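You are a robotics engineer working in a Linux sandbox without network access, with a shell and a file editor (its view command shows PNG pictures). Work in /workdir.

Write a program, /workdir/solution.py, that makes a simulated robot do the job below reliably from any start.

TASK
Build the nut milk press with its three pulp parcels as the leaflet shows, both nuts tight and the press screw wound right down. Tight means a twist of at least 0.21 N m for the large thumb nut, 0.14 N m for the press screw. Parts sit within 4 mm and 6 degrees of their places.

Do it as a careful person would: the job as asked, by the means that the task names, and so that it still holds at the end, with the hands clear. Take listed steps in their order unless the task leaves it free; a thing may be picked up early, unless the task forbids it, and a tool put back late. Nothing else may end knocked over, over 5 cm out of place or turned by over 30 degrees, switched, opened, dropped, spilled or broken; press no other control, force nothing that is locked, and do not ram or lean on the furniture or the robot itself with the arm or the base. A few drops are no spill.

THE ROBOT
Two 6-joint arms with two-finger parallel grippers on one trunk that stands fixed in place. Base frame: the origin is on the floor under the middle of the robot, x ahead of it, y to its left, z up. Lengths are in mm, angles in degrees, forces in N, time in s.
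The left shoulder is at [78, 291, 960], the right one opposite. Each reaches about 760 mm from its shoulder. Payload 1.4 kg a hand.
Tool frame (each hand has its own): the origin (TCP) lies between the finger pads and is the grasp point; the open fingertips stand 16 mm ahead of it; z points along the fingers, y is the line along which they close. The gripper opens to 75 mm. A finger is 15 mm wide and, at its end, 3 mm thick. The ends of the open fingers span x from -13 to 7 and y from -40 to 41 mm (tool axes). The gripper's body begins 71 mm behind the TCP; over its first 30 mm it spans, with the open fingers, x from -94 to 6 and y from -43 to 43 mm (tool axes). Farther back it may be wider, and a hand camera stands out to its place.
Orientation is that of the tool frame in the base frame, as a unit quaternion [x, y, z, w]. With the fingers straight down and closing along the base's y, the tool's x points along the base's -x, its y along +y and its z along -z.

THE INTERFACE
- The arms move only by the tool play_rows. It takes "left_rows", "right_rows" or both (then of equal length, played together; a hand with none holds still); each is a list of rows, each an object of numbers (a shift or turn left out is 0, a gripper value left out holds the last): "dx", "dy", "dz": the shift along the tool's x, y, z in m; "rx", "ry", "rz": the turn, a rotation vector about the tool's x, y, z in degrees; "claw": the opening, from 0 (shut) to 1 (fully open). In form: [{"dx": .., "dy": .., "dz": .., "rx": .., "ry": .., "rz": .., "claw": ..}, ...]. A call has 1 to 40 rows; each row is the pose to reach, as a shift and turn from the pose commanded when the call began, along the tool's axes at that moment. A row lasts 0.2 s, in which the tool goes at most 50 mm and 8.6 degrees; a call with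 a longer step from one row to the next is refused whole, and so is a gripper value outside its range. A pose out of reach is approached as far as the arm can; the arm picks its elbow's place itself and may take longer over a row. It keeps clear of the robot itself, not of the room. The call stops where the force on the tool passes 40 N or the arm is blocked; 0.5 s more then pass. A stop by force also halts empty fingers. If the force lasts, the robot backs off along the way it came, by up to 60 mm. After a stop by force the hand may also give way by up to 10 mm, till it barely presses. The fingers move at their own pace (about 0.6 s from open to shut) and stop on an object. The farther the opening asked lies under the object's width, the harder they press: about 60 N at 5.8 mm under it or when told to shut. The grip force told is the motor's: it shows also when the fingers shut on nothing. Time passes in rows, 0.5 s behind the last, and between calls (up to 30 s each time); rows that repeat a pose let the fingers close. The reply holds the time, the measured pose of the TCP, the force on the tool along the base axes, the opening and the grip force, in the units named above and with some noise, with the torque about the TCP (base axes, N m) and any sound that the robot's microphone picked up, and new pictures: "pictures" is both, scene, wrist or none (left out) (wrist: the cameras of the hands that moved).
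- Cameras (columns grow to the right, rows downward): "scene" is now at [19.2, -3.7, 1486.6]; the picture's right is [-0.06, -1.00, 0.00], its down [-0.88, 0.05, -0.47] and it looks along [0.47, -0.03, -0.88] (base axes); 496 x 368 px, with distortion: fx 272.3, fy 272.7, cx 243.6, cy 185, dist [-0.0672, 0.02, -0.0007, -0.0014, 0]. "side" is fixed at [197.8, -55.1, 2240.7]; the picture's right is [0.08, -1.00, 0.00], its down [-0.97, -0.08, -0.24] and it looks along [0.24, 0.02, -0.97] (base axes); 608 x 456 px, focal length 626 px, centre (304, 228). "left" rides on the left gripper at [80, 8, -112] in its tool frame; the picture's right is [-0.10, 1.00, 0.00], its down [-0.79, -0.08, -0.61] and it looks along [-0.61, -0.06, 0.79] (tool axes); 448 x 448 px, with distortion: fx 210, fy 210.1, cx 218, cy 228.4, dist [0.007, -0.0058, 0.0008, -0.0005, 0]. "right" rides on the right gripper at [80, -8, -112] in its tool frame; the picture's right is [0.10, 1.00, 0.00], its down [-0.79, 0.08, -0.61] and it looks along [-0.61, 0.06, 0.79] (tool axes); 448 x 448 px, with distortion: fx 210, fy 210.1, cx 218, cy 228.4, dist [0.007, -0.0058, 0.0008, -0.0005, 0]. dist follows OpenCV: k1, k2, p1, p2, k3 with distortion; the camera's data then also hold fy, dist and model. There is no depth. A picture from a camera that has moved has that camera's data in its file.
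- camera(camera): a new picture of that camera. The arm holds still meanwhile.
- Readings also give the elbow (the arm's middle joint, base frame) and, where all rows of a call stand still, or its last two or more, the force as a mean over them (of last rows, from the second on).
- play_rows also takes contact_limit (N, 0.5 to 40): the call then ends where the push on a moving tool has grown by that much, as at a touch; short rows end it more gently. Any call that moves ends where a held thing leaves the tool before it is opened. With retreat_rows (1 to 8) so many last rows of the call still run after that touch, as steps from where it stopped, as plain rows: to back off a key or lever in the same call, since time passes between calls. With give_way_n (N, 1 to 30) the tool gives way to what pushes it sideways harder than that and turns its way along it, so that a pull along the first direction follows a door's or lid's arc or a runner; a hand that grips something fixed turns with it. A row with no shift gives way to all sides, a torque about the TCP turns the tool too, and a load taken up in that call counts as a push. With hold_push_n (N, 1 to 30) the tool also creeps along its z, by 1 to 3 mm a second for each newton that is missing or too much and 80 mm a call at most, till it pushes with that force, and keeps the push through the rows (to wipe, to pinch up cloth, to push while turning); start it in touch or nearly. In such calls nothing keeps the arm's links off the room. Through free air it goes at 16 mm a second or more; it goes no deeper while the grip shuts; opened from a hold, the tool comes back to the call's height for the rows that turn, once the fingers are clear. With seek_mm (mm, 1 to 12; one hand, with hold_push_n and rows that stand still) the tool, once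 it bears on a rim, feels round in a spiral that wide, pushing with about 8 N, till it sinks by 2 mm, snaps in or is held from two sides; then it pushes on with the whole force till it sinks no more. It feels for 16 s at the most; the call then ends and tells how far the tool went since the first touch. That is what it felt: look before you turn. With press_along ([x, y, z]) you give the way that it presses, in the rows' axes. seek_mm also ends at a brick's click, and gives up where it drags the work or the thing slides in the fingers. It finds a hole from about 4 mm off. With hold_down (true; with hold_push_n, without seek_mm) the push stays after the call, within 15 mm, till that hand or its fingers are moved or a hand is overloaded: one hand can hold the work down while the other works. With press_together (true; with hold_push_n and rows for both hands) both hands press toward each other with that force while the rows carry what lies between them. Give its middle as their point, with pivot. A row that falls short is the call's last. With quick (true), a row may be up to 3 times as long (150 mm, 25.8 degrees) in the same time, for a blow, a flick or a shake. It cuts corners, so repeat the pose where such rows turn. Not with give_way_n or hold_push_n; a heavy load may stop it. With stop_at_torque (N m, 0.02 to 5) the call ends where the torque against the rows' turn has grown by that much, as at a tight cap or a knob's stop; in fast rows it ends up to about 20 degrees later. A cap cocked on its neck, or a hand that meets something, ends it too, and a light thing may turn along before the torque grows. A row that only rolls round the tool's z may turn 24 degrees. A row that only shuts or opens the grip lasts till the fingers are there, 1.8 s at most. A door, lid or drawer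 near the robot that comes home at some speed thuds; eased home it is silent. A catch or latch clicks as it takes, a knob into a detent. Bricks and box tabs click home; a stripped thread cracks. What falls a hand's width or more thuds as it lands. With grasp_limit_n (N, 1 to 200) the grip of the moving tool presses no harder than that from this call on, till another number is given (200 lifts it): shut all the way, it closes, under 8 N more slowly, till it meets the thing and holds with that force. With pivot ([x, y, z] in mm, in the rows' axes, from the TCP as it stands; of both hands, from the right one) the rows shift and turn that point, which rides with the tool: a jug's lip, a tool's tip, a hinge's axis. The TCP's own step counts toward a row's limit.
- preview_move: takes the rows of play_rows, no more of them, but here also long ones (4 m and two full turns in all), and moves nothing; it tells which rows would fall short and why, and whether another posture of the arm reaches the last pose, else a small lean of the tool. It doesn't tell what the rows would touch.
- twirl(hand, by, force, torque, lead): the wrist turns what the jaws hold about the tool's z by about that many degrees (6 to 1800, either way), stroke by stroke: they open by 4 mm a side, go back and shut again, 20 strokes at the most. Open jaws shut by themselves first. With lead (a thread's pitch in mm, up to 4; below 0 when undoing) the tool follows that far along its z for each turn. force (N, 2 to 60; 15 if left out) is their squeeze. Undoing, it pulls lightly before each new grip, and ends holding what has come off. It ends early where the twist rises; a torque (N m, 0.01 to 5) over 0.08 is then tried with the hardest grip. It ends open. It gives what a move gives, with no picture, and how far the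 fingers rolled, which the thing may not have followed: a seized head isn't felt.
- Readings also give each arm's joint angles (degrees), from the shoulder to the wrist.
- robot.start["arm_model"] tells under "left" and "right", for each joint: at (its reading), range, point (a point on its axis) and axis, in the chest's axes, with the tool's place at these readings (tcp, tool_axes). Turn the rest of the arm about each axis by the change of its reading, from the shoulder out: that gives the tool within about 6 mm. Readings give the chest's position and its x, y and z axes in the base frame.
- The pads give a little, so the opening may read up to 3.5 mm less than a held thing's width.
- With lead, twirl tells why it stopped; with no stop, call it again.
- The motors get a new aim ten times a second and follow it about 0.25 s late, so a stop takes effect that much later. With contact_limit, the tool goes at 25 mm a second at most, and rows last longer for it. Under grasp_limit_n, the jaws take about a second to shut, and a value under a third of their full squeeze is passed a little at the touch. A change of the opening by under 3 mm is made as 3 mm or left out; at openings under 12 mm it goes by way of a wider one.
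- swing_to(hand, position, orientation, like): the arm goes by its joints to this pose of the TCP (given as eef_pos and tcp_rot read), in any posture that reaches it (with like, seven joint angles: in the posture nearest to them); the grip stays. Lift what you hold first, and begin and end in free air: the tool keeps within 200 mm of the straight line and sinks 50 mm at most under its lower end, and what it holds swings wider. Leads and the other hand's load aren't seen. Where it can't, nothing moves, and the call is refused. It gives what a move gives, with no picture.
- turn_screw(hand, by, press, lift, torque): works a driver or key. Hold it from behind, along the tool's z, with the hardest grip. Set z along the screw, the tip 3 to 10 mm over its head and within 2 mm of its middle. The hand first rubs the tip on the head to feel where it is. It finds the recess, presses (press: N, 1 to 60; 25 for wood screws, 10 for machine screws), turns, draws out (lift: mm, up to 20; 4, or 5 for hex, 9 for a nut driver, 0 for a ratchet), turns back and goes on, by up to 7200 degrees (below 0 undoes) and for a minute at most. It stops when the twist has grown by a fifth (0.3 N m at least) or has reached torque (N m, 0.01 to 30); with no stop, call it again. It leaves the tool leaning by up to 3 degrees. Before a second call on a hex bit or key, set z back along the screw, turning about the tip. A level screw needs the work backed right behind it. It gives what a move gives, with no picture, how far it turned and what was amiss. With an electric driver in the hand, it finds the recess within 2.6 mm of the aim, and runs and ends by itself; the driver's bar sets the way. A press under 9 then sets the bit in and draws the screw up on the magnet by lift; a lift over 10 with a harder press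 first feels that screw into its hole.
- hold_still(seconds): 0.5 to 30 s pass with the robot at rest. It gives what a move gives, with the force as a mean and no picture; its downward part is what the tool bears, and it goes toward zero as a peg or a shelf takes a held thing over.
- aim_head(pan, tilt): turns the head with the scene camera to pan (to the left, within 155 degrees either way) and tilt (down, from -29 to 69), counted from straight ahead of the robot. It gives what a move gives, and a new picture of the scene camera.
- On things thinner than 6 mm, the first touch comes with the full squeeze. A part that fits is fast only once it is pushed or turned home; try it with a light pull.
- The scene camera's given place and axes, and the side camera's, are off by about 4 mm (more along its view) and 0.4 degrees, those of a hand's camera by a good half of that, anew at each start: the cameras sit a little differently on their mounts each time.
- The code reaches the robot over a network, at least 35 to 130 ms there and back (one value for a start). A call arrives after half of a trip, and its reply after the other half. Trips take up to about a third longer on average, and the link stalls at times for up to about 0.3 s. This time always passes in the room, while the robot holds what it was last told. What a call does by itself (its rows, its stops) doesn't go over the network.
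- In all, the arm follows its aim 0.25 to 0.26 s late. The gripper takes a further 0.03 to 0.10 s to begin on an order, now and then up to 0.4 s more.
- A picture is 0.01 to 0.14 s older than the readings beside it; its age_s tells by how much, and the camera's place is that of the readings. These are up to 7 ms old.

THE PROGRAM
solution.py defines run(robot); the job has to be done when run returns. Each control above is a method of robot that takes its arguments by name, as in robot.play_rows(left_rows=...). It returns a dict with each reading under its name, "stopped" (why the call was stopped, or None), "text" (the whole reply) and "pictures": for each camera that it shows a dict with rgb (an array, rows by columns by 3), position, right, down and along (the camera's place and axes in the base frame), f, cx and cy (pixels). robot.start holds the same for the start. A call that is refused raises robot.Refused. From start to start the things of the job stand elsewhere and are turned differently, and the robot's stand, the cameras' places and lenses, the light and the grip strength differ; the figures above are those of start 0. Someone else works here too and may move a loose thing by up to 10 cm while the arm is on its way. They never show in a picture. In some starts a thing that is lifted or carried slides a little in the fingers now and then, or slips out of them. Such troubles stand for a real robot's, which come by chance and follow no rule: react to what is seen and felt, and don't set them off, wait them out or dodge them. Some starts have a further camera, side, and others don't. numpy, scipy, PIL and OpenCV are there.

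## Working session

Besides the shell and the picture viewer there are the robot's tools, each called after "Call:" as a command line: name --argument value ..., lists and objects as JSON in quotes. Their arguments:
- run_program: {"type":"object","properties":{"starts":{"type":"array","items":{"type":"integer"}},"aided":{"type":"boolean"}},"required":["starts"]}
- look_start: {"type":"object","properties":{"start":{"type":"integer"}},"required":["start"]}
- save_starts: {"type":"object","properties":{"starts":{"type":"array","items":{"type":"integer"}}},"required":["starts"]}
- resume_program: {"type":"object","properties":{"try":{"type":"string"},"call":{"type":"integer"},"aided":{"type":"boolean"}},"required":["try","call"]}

Start 0 reads:
clock: 0.0
left_eef_pos: [295.8, 152.5, 1009.4]
left_tcp_rot: [0.004, 1.0, -0.012, 0.0]
left_force: [1.0, -0.1, -0.7]
left_wrist_torque: [0.01, -0.01, 0.0]
left_opening: 75.0
left_gripper_force: 0.0
left_joint angles: [27.2, 9.4, 0.0, 87.7, 82.3, 88.8, 26.8]
left_elbow: [116.1, 271.0, 1220.1]
right_eef_pos: [269.6, -450.3, 977.9]
right_tcp_rot: [0.009, 1.0, 0.005, -0.011]
right_force: [0.3, 0.3, 0.2]
right_wrist_torque: [-0.01, 0.02, 0.0]
right_opening: 75.0
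right_gripper_force: 0.0
right_joint angles: [-30.6, 6.2, 0.0, 98.8, 76.3, 90.2, -29.7]
right_elbow: [102.0, -325.1, 1222.0]
chest position: [-0.2, -0.1, 959.9]
chest axes: [[1.0, -0.0004, 0.0], [0.0004, 1.0, 0.0], [0.0, 0.0, 1.0]]
head pan, tilt: [-3.2, 61.7]
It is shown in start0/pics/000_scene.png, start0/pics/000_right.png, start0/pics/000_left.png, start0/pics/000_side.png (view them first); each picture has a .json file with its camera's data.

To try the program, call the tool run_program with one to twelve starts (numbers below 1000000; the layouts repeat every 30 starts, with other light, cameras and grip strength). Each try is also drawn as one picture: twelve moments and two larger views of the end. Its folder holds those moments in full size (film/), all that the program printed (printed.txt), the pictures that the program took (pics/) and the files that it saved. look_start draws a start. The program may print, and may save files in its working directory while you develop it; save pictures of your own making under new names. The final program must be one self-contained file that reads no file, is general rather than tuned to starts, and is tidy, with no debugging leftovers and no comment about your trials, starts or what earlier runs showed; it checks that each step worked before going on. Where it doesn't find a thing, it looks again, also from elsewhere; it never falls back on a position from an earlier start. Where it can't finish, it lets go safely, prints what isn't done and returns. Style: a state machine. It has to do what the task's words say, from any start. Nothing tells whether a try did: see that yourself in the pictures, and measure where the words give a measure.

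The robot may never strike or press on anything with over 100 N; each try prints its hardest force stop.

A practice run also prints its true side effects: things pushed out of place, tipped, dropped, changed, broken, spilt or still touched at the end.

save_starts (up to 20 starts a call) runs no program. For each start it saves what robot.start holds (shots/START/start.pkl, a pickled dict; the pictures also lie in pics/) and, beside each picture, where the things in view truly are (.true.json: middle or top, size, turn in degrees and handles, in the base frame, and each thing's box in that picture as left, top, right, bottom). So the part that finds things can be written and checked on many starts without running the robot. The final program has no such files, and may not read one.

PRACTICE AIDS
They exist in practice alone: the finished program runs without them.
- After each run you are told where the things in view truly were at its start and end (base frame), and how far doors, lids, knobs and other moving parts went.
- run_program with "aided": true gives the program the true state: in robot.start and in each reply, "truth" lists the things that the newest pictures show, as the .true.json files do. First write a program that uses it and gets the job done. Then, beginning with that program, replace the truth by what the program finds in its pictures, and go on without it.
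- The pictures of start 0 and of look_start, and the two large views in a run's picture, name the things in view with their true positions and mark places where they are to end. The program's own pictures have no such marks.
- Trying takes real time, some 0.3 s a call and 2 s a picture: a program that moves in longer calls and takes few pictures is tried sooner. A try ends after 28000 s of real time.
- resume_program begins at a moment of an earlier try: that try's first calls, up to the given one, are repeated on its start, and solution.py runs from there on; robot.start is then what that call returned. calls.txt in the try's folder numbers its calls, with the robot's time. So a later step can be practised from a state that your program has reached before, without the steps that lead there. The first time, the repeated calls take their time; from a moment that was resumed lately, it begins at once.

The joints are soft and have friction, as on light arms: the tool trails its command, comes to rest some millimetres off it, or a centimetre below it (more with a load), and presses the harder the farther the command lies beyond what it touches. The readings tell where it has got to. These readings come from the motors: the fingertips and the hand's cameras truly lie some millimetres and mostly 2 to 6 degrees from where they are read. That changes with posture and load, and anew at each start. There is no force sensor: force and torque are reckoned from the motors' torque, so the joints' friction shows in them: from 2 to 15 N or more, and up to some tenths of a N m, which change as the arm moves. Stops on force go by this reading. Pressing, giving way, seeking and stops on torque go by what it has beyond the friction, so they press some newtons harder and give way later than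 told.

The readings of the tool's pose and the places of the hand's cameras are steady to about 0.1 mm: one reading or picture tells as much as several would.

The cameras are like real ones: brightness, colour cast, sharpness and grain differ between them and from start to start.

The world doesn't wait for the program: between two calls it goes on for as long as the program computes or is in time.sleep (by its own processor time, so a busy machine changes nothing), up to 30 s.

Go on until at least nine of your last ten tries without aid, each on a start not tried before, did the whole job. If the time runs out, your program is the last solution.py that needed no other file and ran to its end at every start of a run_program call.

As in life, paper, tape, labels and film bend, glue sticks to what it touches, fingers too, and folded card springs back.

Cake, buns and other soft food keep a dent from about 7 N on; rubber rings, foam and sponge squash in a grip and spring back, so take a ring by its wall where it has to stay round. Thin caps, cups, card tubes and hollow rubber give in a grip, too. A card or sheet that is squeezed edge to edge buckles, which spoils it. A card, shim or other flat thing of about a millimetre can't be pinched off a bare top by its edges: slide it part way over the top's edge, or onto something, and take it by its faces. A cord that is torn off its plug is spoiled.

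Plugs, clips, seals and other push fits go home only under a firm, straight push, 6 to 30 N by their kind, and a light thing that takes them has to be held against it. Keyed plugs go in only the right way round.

```bash
cd /workdir; ls -laR . | head -60; cat start0/pics/*.json | head -150
```

```text
.:
total 16
drwxr-xr-x  4 agent agent 4096 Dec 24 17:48 .
drwxr-xr-x 22 root  root  4096 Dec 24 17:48 ..
drwxr-xr-x  2 agent agent 4096 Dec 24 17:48 pics
drwxr-xr-x  3 agent agent 4096 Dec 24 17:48 start0

./pics:
total 8
drwxr-xr-x 2 agent agent 4096 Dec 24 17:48 .
drwxr-xr-x 4 agent agent 4096 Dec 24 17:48 ..

./start0:
total 12
drwxr-xr-x 3 agent agent 4096 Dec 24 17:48 .
drwxr-xr-x 4 agent agent 4096 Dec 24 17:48 ..
drwxr-xr-x 2 agent agent 4096 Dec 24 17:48 pics

./start0/pics:
total 1332
drwxr-xr-x 2 agent agent   4096 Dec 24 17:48 .
drwxr-xr-x 3 agent agent   4096 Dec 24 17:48 ..
-rw-r--r-- 1 agent agent    276 Jan  1  1970 000_left.json
-rw-r--r-- 1 agent agent 293407 Jan  1  1970 000_left.png
-rw-r--r-- 1 agent agent    274 Jan  1  1970 000_right.json
-rw-r--r-- 1 agent agent 321350 Jan  1  1970 000_right.png
-rw-r--r-- 1 agent agent    271 Jan  1  1970 000_scene.json
-rw-r--r-- 1 agent agent 252244 Jan  1  1970 000_scene.png
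-rw-r--r-- 1 agent agent    193 Jan  1  1970 000_side.json
-rw-r--r-- 1 agent agent 464450 Jan  1  1970 000_side.png
{"position": [216.2, 163.4, 1120.9], "right": [0.1048, 0.9942, -0.0252], "down": [0.7864, -0.0673, 0.6141], "along": [0.6089, -0.0842, -0.7888], "f": 210.0, "cx": 218.0, "cy": 228.4, "fy": 210.1, "dist": [0.007, -0.0058, 0.0008, -0.0005, 0], "model": "radial", "age_s": 0.101}{"position": [191.7, -457.5, 1091.4], "right": [-0.0804, 0.9967, 0.0098], "down": [0.8015, 0.0588, 0.5951], "along": [0.5926, 0.0557, -0.8036], "f": 210.0, "cx": 218.0, "cy": 228.4, "fy": 210.1, "dist": [0.007, -0.0058, 0.0008, -0.0005, 0], "model": "radial", "age_s": 0.11}{"position": [19.2, -3.7, 1486.6], "right": [-0.057, -0.9984, 0.0], "down": [-0.8788, 0.0501, -0.4745], "along": [0.4737, -0.027, -0.8803], "f": 272.3, "cx": 243.6, "cy": 185.0, "fy": 272.7, "dist": [-0.0672, 0.02, -0.0007, -0.0014, 0], "model": "radial", "age_s": 0.088}{"position": [197.8, -55.1, 2240.7], "right": [0.0828, -0.9966, 0.0], "down": [-0.9669, -0.0803, -0.242], "along": [0.2412, 0.02, -0.9703], "f": 626.4, "cx": 304.0, "cy": 228.0, "age_s": 0.094}
```

View /workdir/start0/pics/000_scene.png

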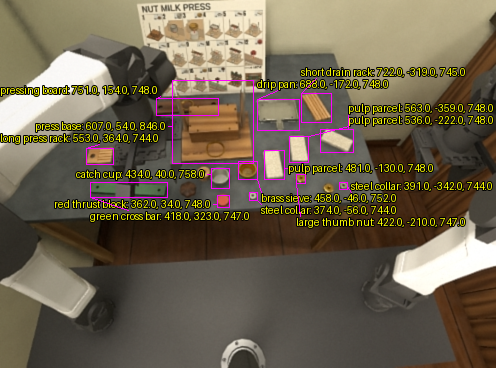

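View /workdir/start0/pics/000_right.png

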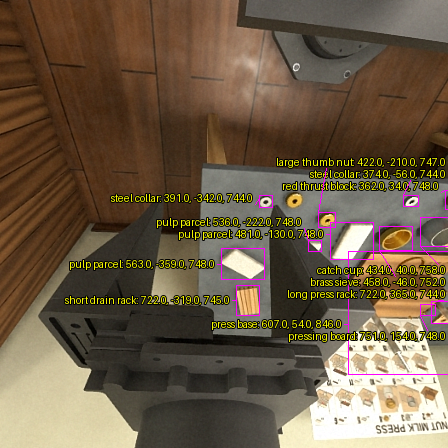

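View /workdir/start0/pics/000_left.png

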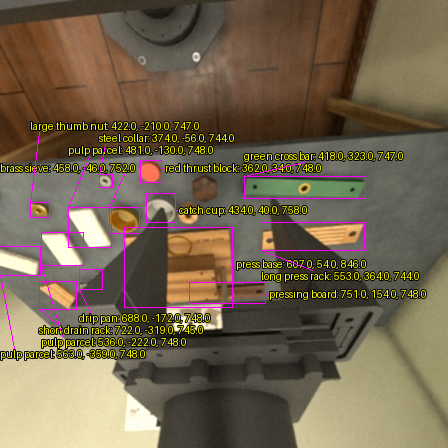

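View /workdir/start0/pics/000_side.png

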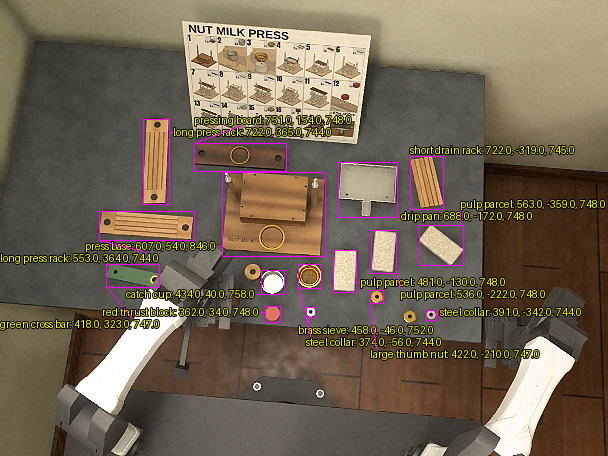

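Call:
save_starts --starts '[0,1,2,3,4,5,6,7,8,9,10,11,12,13,14,15,16,17,18,19]'

```text
shots/0: start.pkl, pics/000_scene.true.json, pics/000_right.true.json, pics/000_left.true.json, pics/000_side.true.json
shots/1: start.pkl, pics/000_scene.true.json, pics/000_right.true.json, pics/000_left.true.json, pics/000_side.true.json
shots/2: start.pkl, pics/000_scene.true.json, pics/000_right.true.json, pics/000_left.true.json, pics/000_side.true.json
shots/3: start.pkl, pics/000_scene.true.json, pics/000_right.true.json, pics/000_left.true.json, pics/000_side.true.json
shots/4: start.pkl, pics/000_scene.true.json, pics/000_right.true.json, pics/000_left.true.json, pics/000_side.true.json
shots/5: start.pkl, pics/000_scene.true.json, pics/000_right.true.json, pics/000_left.true.json, pics/000_side.true.json
shots/6: start.pkl, pics/000_scene.true.json, pics/000_right.true.json, pics/000_left.true.json, pics/000_side.true.json
shots/7: start.pkl, pics/000_scene.true.json, pics/000_right.true.json, pics/000_left.true.json, pics/000_side.true.json
shots/8: start.pkl, pics/000_scene.true.json, pics/000_right.true.json, pics/000_left.true.json, pics/000_side.true.json
shots/9: start.pkl, pics/000_scene.true.json, pics/000_right.true.json, pics/000_left.true.json, pics/000_side.true.json
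shots/10: start.pkl, pics/000_scene.true.json, pics/000_right.true.json, pics/000_left.true.json, pics/000_side.true.json
shots/11: start.pkl, pics/000_scene.true.json, pics/000_right.true.json, pics/000_left.true.json, pics/000_side.true.json
shots/12: start.pkl, pics/000_scene.true.json, pics/000_right.true.json, pics/000_left.true.json, pics/000_side.true.json
shots/13: start.pkl, pics/000_scene.true.json, pics/000_right.true.json, pics/000_left.true.json, pics/000_side.true.json
shots/14: start.pkl, pics/000_scene.true.json, pics/000_right.true.json, pics/000_left.true.json, pics/000_side.true.json
shots/15: start.pkl, pics/000_scene.true.json, pics/000_right.true.json, pics/000_left.true.json, pics/000_side.true.json
shots/16: start.pkl, pics/000_scene.true.json, pics/000_right.true.json, pics/000_left.true.json, pics/000_side.true.json
shots/17: start.pkl, pics/000_scene.true.json, pics/000_right.true.json, pics/000_left.true.json, pics/000_side.true.json
shots/18: start.pkl, pics/000_scene.true.json, pics/000_right.true.json, pics/000_left.true.json, pics/000_side.true.json
shots/19: start.pkl, pics/000_scene.true.json, pics/000_right.true.json, pics/000_left.true.json, pics/000_side.true.json
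```

```bash
cd /workdir; ls -R shots | head -40; nproc; free -g; python3 -c "import cv2, scipy, numpy, sys; print(cv2.__version__, scipy.__version__, numpy.__version__, sys.version)"; pip list 2>/dev/null
```

```text
shots:
0
1
10
11
12
13
14
15
16
17
18
19
2
3
4
5
6
7
8
9

shots/0:
pics
start.pkl

shots/0/pics:
000_left.json
000_left.png
000_left.true.json
000_right.json
000_right.png
000_right.true.json
000_scene.json
000_scene.png
000_scene.true.json
000_side.json
000_side.png
000_side.true.json

2
               total        used        free      shared  buff/cache   available
Mem:               3           0           3           0           0           3
Swap:              0           0           0
4.12.0 1.16.1 2.3.5 3.13.15 (main, Aug  5 2026, 12:25:43) [GCC 15.3.0]
```

```bash
cd /workdir; cat shots/0/pics/000_side.true.json; echo; python3 -c "
import pickle
d=pickle.load(open('shots/0/start.pkl','rb'))
for k,v in d.items():
    if k=='pictures':
        for c,p in v.items(): print(c,{a:(b if a!='rgb' else b.shape) for a,b in p.items()})
    else: print(k,':',v)
"
```

```text
{"time_s": 0.0, "things": [{"name": "press base", "centre": [607.0, 54.0, 846.0], "size": [240.0, 195.0, 212.0], "yaw": -89.0, "tilt": 0, "foot_top_z": [740.0, 952.0], "box": [222, 172, 325, 256]}, {"name": "catch cup", "centre": [434.0, 40.0, 758.0], "size": [55.0, 55.0, 36.0], "yaw": -29.0, "tilt": 0, "foot_top_z": [740.0, 776.0], "box": [261, 270, 284, 294]}, {"name": "brass sieve", "centre": [458.0, -46.0, 752.0], "size": [57.0, 57.0, 24.0], "yaw": -94.0, "tilt": 0, "foot_top_z": [740.0, 764.0], "box": [298, 264, 321, 288]}, {"name": "drip pan", "centre": [688.0, -172.0, 748.0], "size": [140.0, 132.0, 17.0], "yaw": -90.0, "tilt": 0, "foot_top_z": [740.0, 757.0], "box": [338, 162, 397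, 217]}, {"name": "short drain rack", "centre": [722.0, -319.0, 745.0], "size": [128.0, 56.0, 10.0], "yaw": 14.0, "tilt": 0, "foot_top_z": [740.0, 750.0], "box": [410, 156, 443, 209]}, {"name": "pulp parcel", "centre": [481.0, -130.0, 748.0], "size": [100.0, 52.0, 16.0], "yaw": 1.0, "tilt": 0, "foot_top_z": [740.0, 756.0], "box": [333, 250, 356, 292]}, {"name": "long press rack", "centre": [553.0, 364.0, 744.0], "size": [226.0, 56.0, 8.0], "yaw": -89.0, "tilt": 0, "foot_top_z": [740.0, 748.0], "box": [99, 211, 194, 240]}, {"name": "pulp parcel", "centre": [536.0, -222.0, 748.0], "size": [100.0, 52.0, 16.0], "yaw": -2.0, "tilt": 0, "foot_top_z": [740.0, 756.0], "box": [371, 230, 396, 273]}, {"name": "long press rack", "centre": [722.0, 365.0, 744.0], "size": [226.0, 56.0, 8.0], "yaw": -174.0, "tilt": 0, "foot_top_z": [740.0, 748.0], "box": [143, 119, 169, 204]}, {"name": "pulp parcel", "centre": [563.0, -359.0, 748.0], "size": [100.0, 52.0, 16.0], "yaw": -125.0, "tilt": 0, "foot_top_z": [740.0, 756.0], "box": [419, 225, 463, 265]}, {"name": "pressing board", "centre": [751.0, 154.0, 748.0], "size": [226.0, 56.0, 16.0], "yaw": -89.0, "tilt": 0, "foot_top_z": [740.0, 756.0], "box": [194, 143, 286, 171]}, {"name": "red thrust block", "centre": [362.0, 34.0, 748.0], "size": [36.0, 36.0, 16.0], "yaw": -85.0, "tilt": 0, "foot_top_z": [740.0, 756.0], "box": [265, 306, 280, 322]}, {"name": "green cross bar", "centre": [418.0, 323.0, 747.0], "size": [232.0, 34.0, 14.0], "yaw": 83.0, "tilt": 0, "foot_top_z": [740.0, 754.0], "box": [106, 264, 159, 287]}, {"name": "steel collar", "centre": [391.0, -342.0, 744.0], "size": [22.0, 22.0, 8.0], "yaw": 87.0, "tilt": 0, "foot_top_z": [740.0, 748.0], "box": [426, 310, 436, 320]}, {"name": "steel collar", "centre": [374.0, -56.0, 744.0], "size":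 [22.0, 22.0, 8.0], "yaw": -158.0, "tilt": 0, "foot_top_z": [740.0, 748.0], "box": [306, 307, 315, 317]}, {"name": "large thumb nut", "centre": [422.0, -210.0, 747.0], "size": [30.0, 30.0, 15.0], "yaw": -61.0, "tilt": 0, "foot_top_z": [740.0, 755.0], "box": [370, 290, 383, 303]}]}
stopped : None
text : clock: 0.0
left_eef_pos: [295.8, 152.5, 1009.4]
left_tcp_rot: [0.004, 1.0, -0.012, 0.0]
left_force: [1.0, -0.1, -0.7]
left_wrist_torque: [0.01, -0.01, 0.0]
left_opening: 75.0
left_gripper_force: 0.0
left_joint angles: [27.2, 9.4, 0.0, 87.7, 82.3, 88.8, 26.8]
left_elbow: [116.1, 271.0, 1220.1]
right_eef_pos: [269.6, -450.3, 977.9]
right_tcp_rot: [0.009, 1.0, 0.005, -0.011]
right_force: [0.3, 0.3, 0.2]
right_wrist_torque: [-0.01, 0.02, 0.0]
right_opening: 75.0
right_gripper_force: 0.0
right_joint angles: [-30.6, 6.2, 0.0, 98.8, 76.3, 90.2, -29.7]
right_elbow: [102.0, -325.1, 1222.0]
chest position: [-0.2, -0.1, 959.9]
chest axes: [[1.0, -0.0004, 0.0], [0.0004, 1.0, 0.0], [0.0, 0.0, 1.0]]
head pan, tilt: [-3.2, 61.7]
clock : 0.0
left_eef_pos : [295.8, 152.5, 1009.4]
left_tcp_rot : [0.004, 1.0, -0.012, 0.0]
left_force : [1.0, -0.1, -0.7]
left_wrist_torque : [0.01, -0.01, 0.0]
left_opening : 75.0
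left_gripper_force : 0.0
left_joint angles : [27.2, 9.4, 0.0, 87.7, 82.3, 88.8, 26.8]
left_elbow : [116.1, 271.0, 1220.1]
right_eef_pos : [269.6, -450.3, 977.9]
right_tcp_rot : [0.009, 1.0, 0.005, -0.011]
right_force : [0.3, 0.3, 0.2]
right_wrist_torque : [-0.01, 0.02, 0.0]
right_opening : 75.0
right_gripper_force : 0.0
right_joint angles : [-30.6, 6.2, 0.0, 98.8, 76.3, 90.2, -29.7]
right_elbow : [102.0, -325.1, 1222.0]
chest position : [-0.2, -0.1, 959.9]
chest axes : [[1.0, -0.0004, 0.0], [0.0004, 1.0, 0.0], [0.0, 0.0, 1.0]]
head pan, tilt : [-3.2, 61.7]
scene {'position': array([  19.2,   -3.7, 1486.6]), 'right': array([-0.057 , -0.9984,  0.    ]), 'down': array([-0.8788,  0.0501, -0.4745]), 'along': array([ 0.4737, -0.027 , -0.8803]), 'f': 272.3, 'cx': 243.6, 'cy': 185.0, 'fy': 272.7, 'dist': array([-0.0672,  0.02  , -0.0007, -0.0014,  0.    ]), 'model': 'radial', 'age_s': 0.088, 'rgb': (368, 496, 3)}
right {'position': array([ 191.7, -457.5, 1091.4]), 'right': array([-0.0804,  0.9967,  0.0098]), 'down': array([0.8015, 0.0588, 0.5951]), 'along': array([ 0.5926,  0.0557, -0.8036]), 'f': 210.0, 'cx': 218.0, 'cy': 228.4, 'fy': 210.1, 'dist': array([ 0.007 , -0.0058,  0.0008, -0.0005,  0.    ]), 'model': 'radial', 'age_s': 0.11, 'rgb': (448, 448, 3)}
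left {'position': array([ 216.2,  163.4, 1120.9]), 'right': array([ 0.1048,  0.9942, -0.0252]), 'down': array([ 0.7864, -0.0673,  0.6141]), 'along': array([ 0.6089, -0.0842, -0.7888]), 'f': 210.0, 'cx': 218.0, 'cy': 228.4, 'fy': 210.1, 'dist': array([ 0.007 , -0.0058,  0.0008, -0.0005,  0.    ]), 'model': 'radial', 'age_s': 0.101, 'rgb': (448, 448, 3)}
side {'position': array([ 197.8,  -55.1, 2240.7]), 'right': array([ 0.0828, -0.9966,  0.    ]), 'down': array([-0.9669, -0.0803, -0.242 ]), 'along': array([ 0.2412,  0.02  , -0.9703]), 'f': 626.4, 'cx': 304.0, 'cy': 228.0, 'age_s': 0.094, 'rgb': (456, 608, 3)}
arm_model : {'left': {'at': [27.18, 9.38, 0.0, 87.72, 82.25, 88.75, 26.78], 'range': [[-148.0, 173.0], [-88.0, 118.0], [0.0, 0.0], [2.0, 175.0], [-88.0, 88.0], [2.0, 178.0], [-118.0, 118.0]], 'point': [[60.0, 300.0, -40.9], [77.8, 290.8, 0.0], [77.8, 290.8, 0.0], [116.1, 271.2, 260.5], [338.9, 156.7, 289.7], [374.8, 138.3, 216.2], [339.7, 155.5, 180.4]], 'axis': [[0.0, 0.0, -1.0], [0.4569, 0.8895, 0.0], [0.0, 0.0, 0.0], [0.4569, 0.8895, 0.0], [0.4569, 0.8895, 0.0], [0.8895, -0.4568, 0.0113], [-0.0001, 0.0245, 0.9997]], 'slides': [False, False, False, False, False, False, False], 'tcp': [295.7, 152.6, 49.5], 'tool_axes': [[-1.0, 0.0072, -0.0003], [0.0072, 0.9997, -0.0245], [0.0001, -0.0245, -0.9997]]}, 'right': {'at': [-30.61, 6.2, 0.0, 98.81, 76.32, 90.22, -29.65], 'range': [[-148.0, 173.0], [-88.0, 118.0], [0.0, 0.0], [2.0, 175.0], [-88.0, 88.0], [2.0, 178.0], [-118.0, 118.0]], 'point': [[60.0, -300.0, -40.9], [77.2, -310.2, 0.0], [77.2, -310.2, 0.0], [101.8, -324.7, 262.5], [318.8, -453.1, 257.0], [351.3, -472.4, 182.1], [316.5, -451.9, 147.7]], 'axis': [[0.0, 0.0, 1.0], [0.5093, 0.8606, 0.0], [0.0, 0.0, 0.0], [0.5093, 0.8606, 0.0], [0.5093, 0.8606, 0.0], [-0.8604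, 0.5091, 0.0233], [-0.022, 0.0085, -0.9997]], 'slides': [False, False, False, False, False, False, False], 'tcp': [269.6, -450.1, 17.7], 'tool_axes': [[-0.9996, 0.0167, 0.0222], [0.0169, 0.9998, 0.0081], [-0.022, 0.0085, -0.9997]]}}
```

```bash
cd /workdir; mkdir -p w; python3 -c "
from PIL import Image
im=Image.open('shots/0/pics/000_side.png'); im.crop((80,10,500,340)).resize((1680,1320),Image.LANCZOS).save('w/a.png')
"; ls shots/*/pics/000_side.png
```

```text
shots/0/pics/000_side.png
shots/1/pics/000_side.png
shots/10/pics/000_side.png
shots/11/pics/000_side.png
shots/12/pics/000_side.png
shots/13/pics/000_side.png
shots/14/pics/000_side.png
shots/15/pics/000_side.png
shots/16/pics/000_side.png
shots/17/pics/000_side.png
shots/18/pics/000_side.png
shots/19/pics/000_side.png
shots/2/pics/000_side.png
shots/3/pics/000_side.png
shots/4/pics/000_side.png
shots/5/pics/000_side.png
shots/6/pics/000_side.png
shots/7/pics/000_side.png
shots/8/pics/000_side.png
shots/9/pics/000_side.png
```

View /workdir/w/a.png

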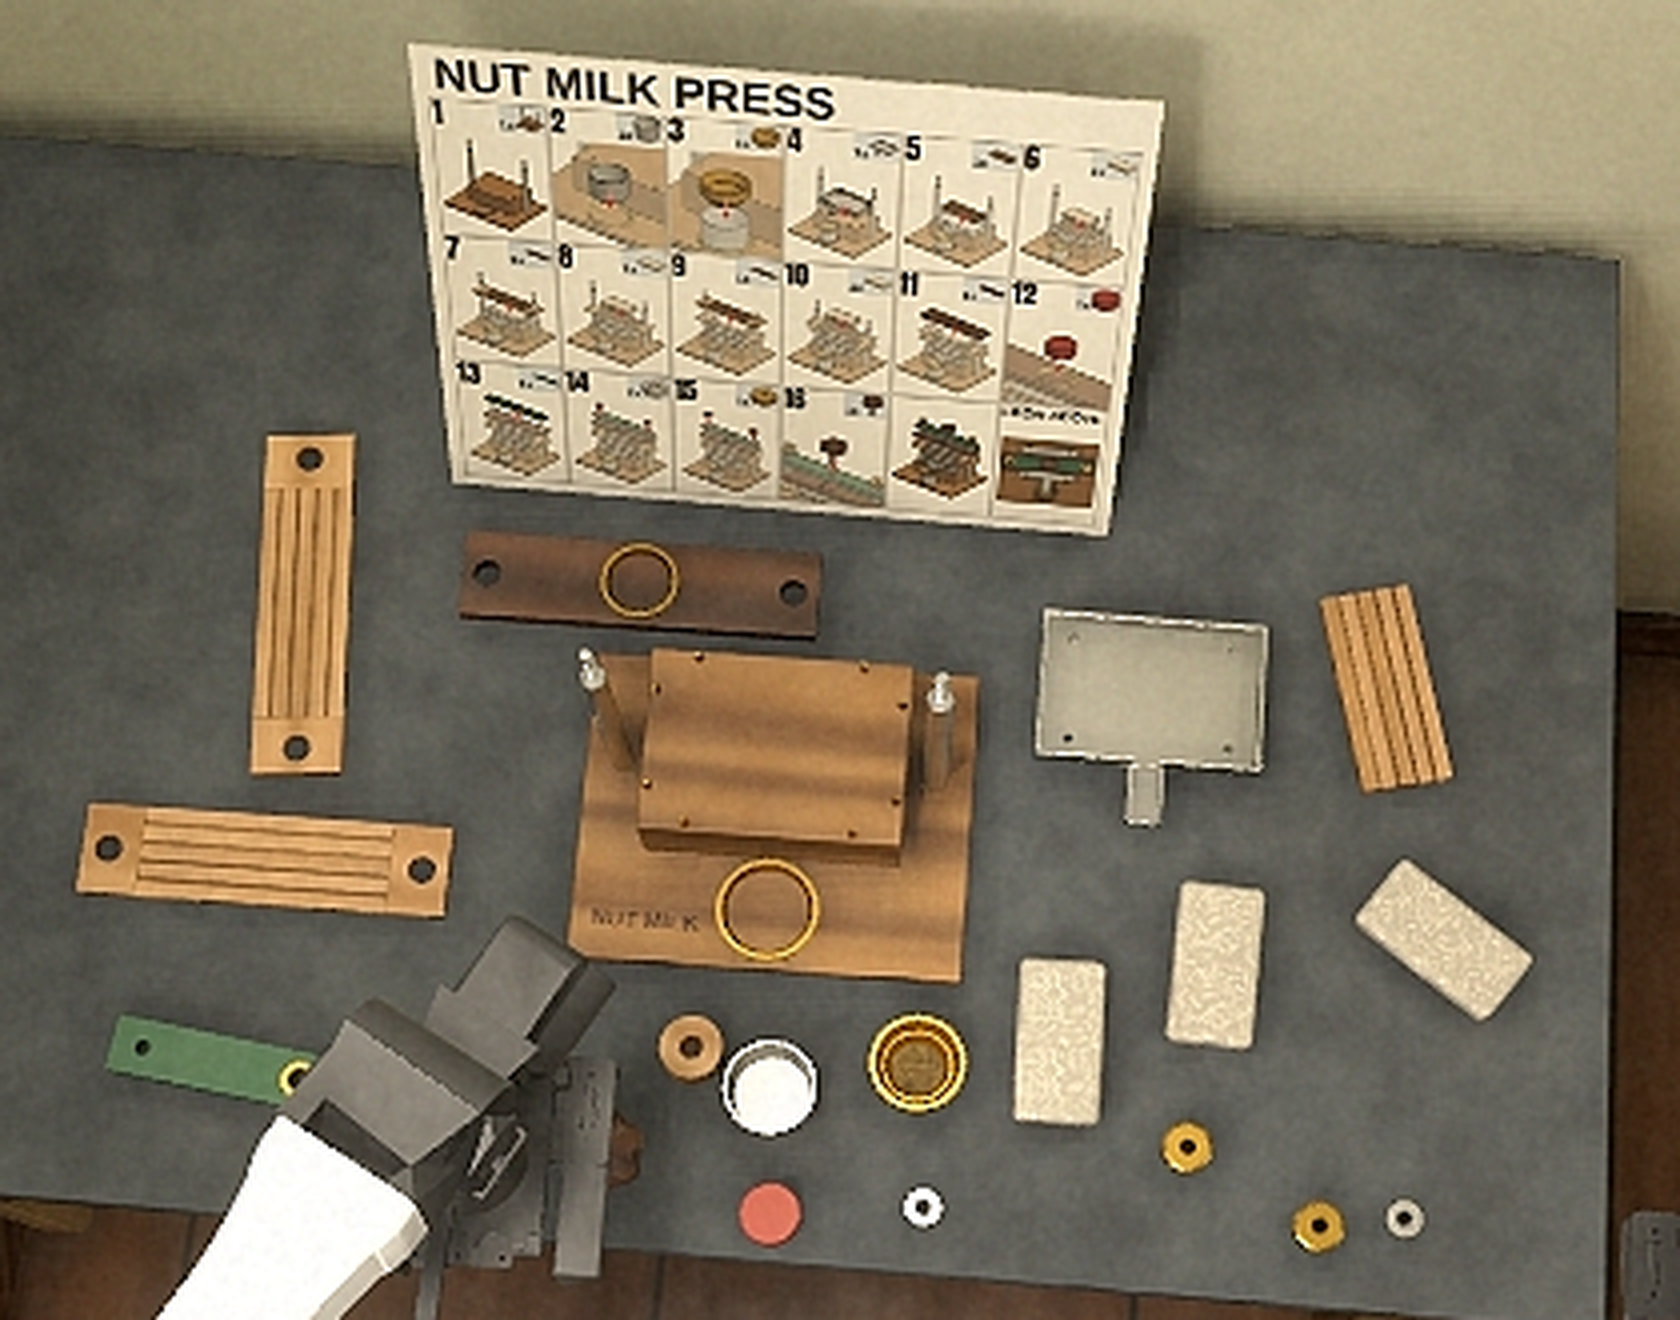

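Call:
save_starts --starts '[20,21,22,23,24,25,26,27,28,29]'

```text
shots/20: start.pkl, pics/000_scene.true.json, pics/000_right.true.json, pics/000_left.true.json, pics/000_side.true.json
shots/21: start.pkl, pics/000_scene.true.json, pics/000_right.true.json, pics/000_left.true.json, pics/000_side.true.json
shots/22: start.pkl, pics/000_scene.true.json, pics/000_right.true.json, pics/000_left.true.json, pics/000_side.true.json
shots/23: start.pkl, pics/000_scene.true.json, pics/000_right.true.json, pics/000_left.true.json, pics/000_side.true.json
shots/24: start.pkl, pics/000_scene.true.json, pics/000_right.true.json, pics/000_left.true.json, pics/000_side.true.json
shots/25: start.pkl, pics/000_scene.true.json, pics/000_right.true.json, pics/000_left.true.json, pics/000_side.true.json
shots/26: start.pkl, pics/000_scene.true.json, pics/000_right.true.json, pics/000_left.true.json, pics/000_side.true.json
shots/27: start.pkl, pics/000_scene.true.json, pics/000_right.true.json, pics/000_left.true.json, pics/000_side.true.json
shots/28: start.pkl, pics/000_scene.true.json, pics/000_right.true.json, pics/000_left.true.json, pics/000_side.true.json
shots/29: start.pkl, pics/000_scene.true.json, pics/000_right.true.json, pics/000_left.true.json, pics/000_side.true.json
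```

```bash
cd /workdir; python3 -c "
from PIL import Image
for k in range(0,3):
    W=Image.new('RGB',(608*3,456*2))
    for i in range(6):
        W.paste(Image.open(f'shots/{k*6+i+1}/pics/000_side.png'),(608*(i%3),456*(i//3)))
    W.save(f'w/m{k}.png')
"
```

```text
(no output)
```

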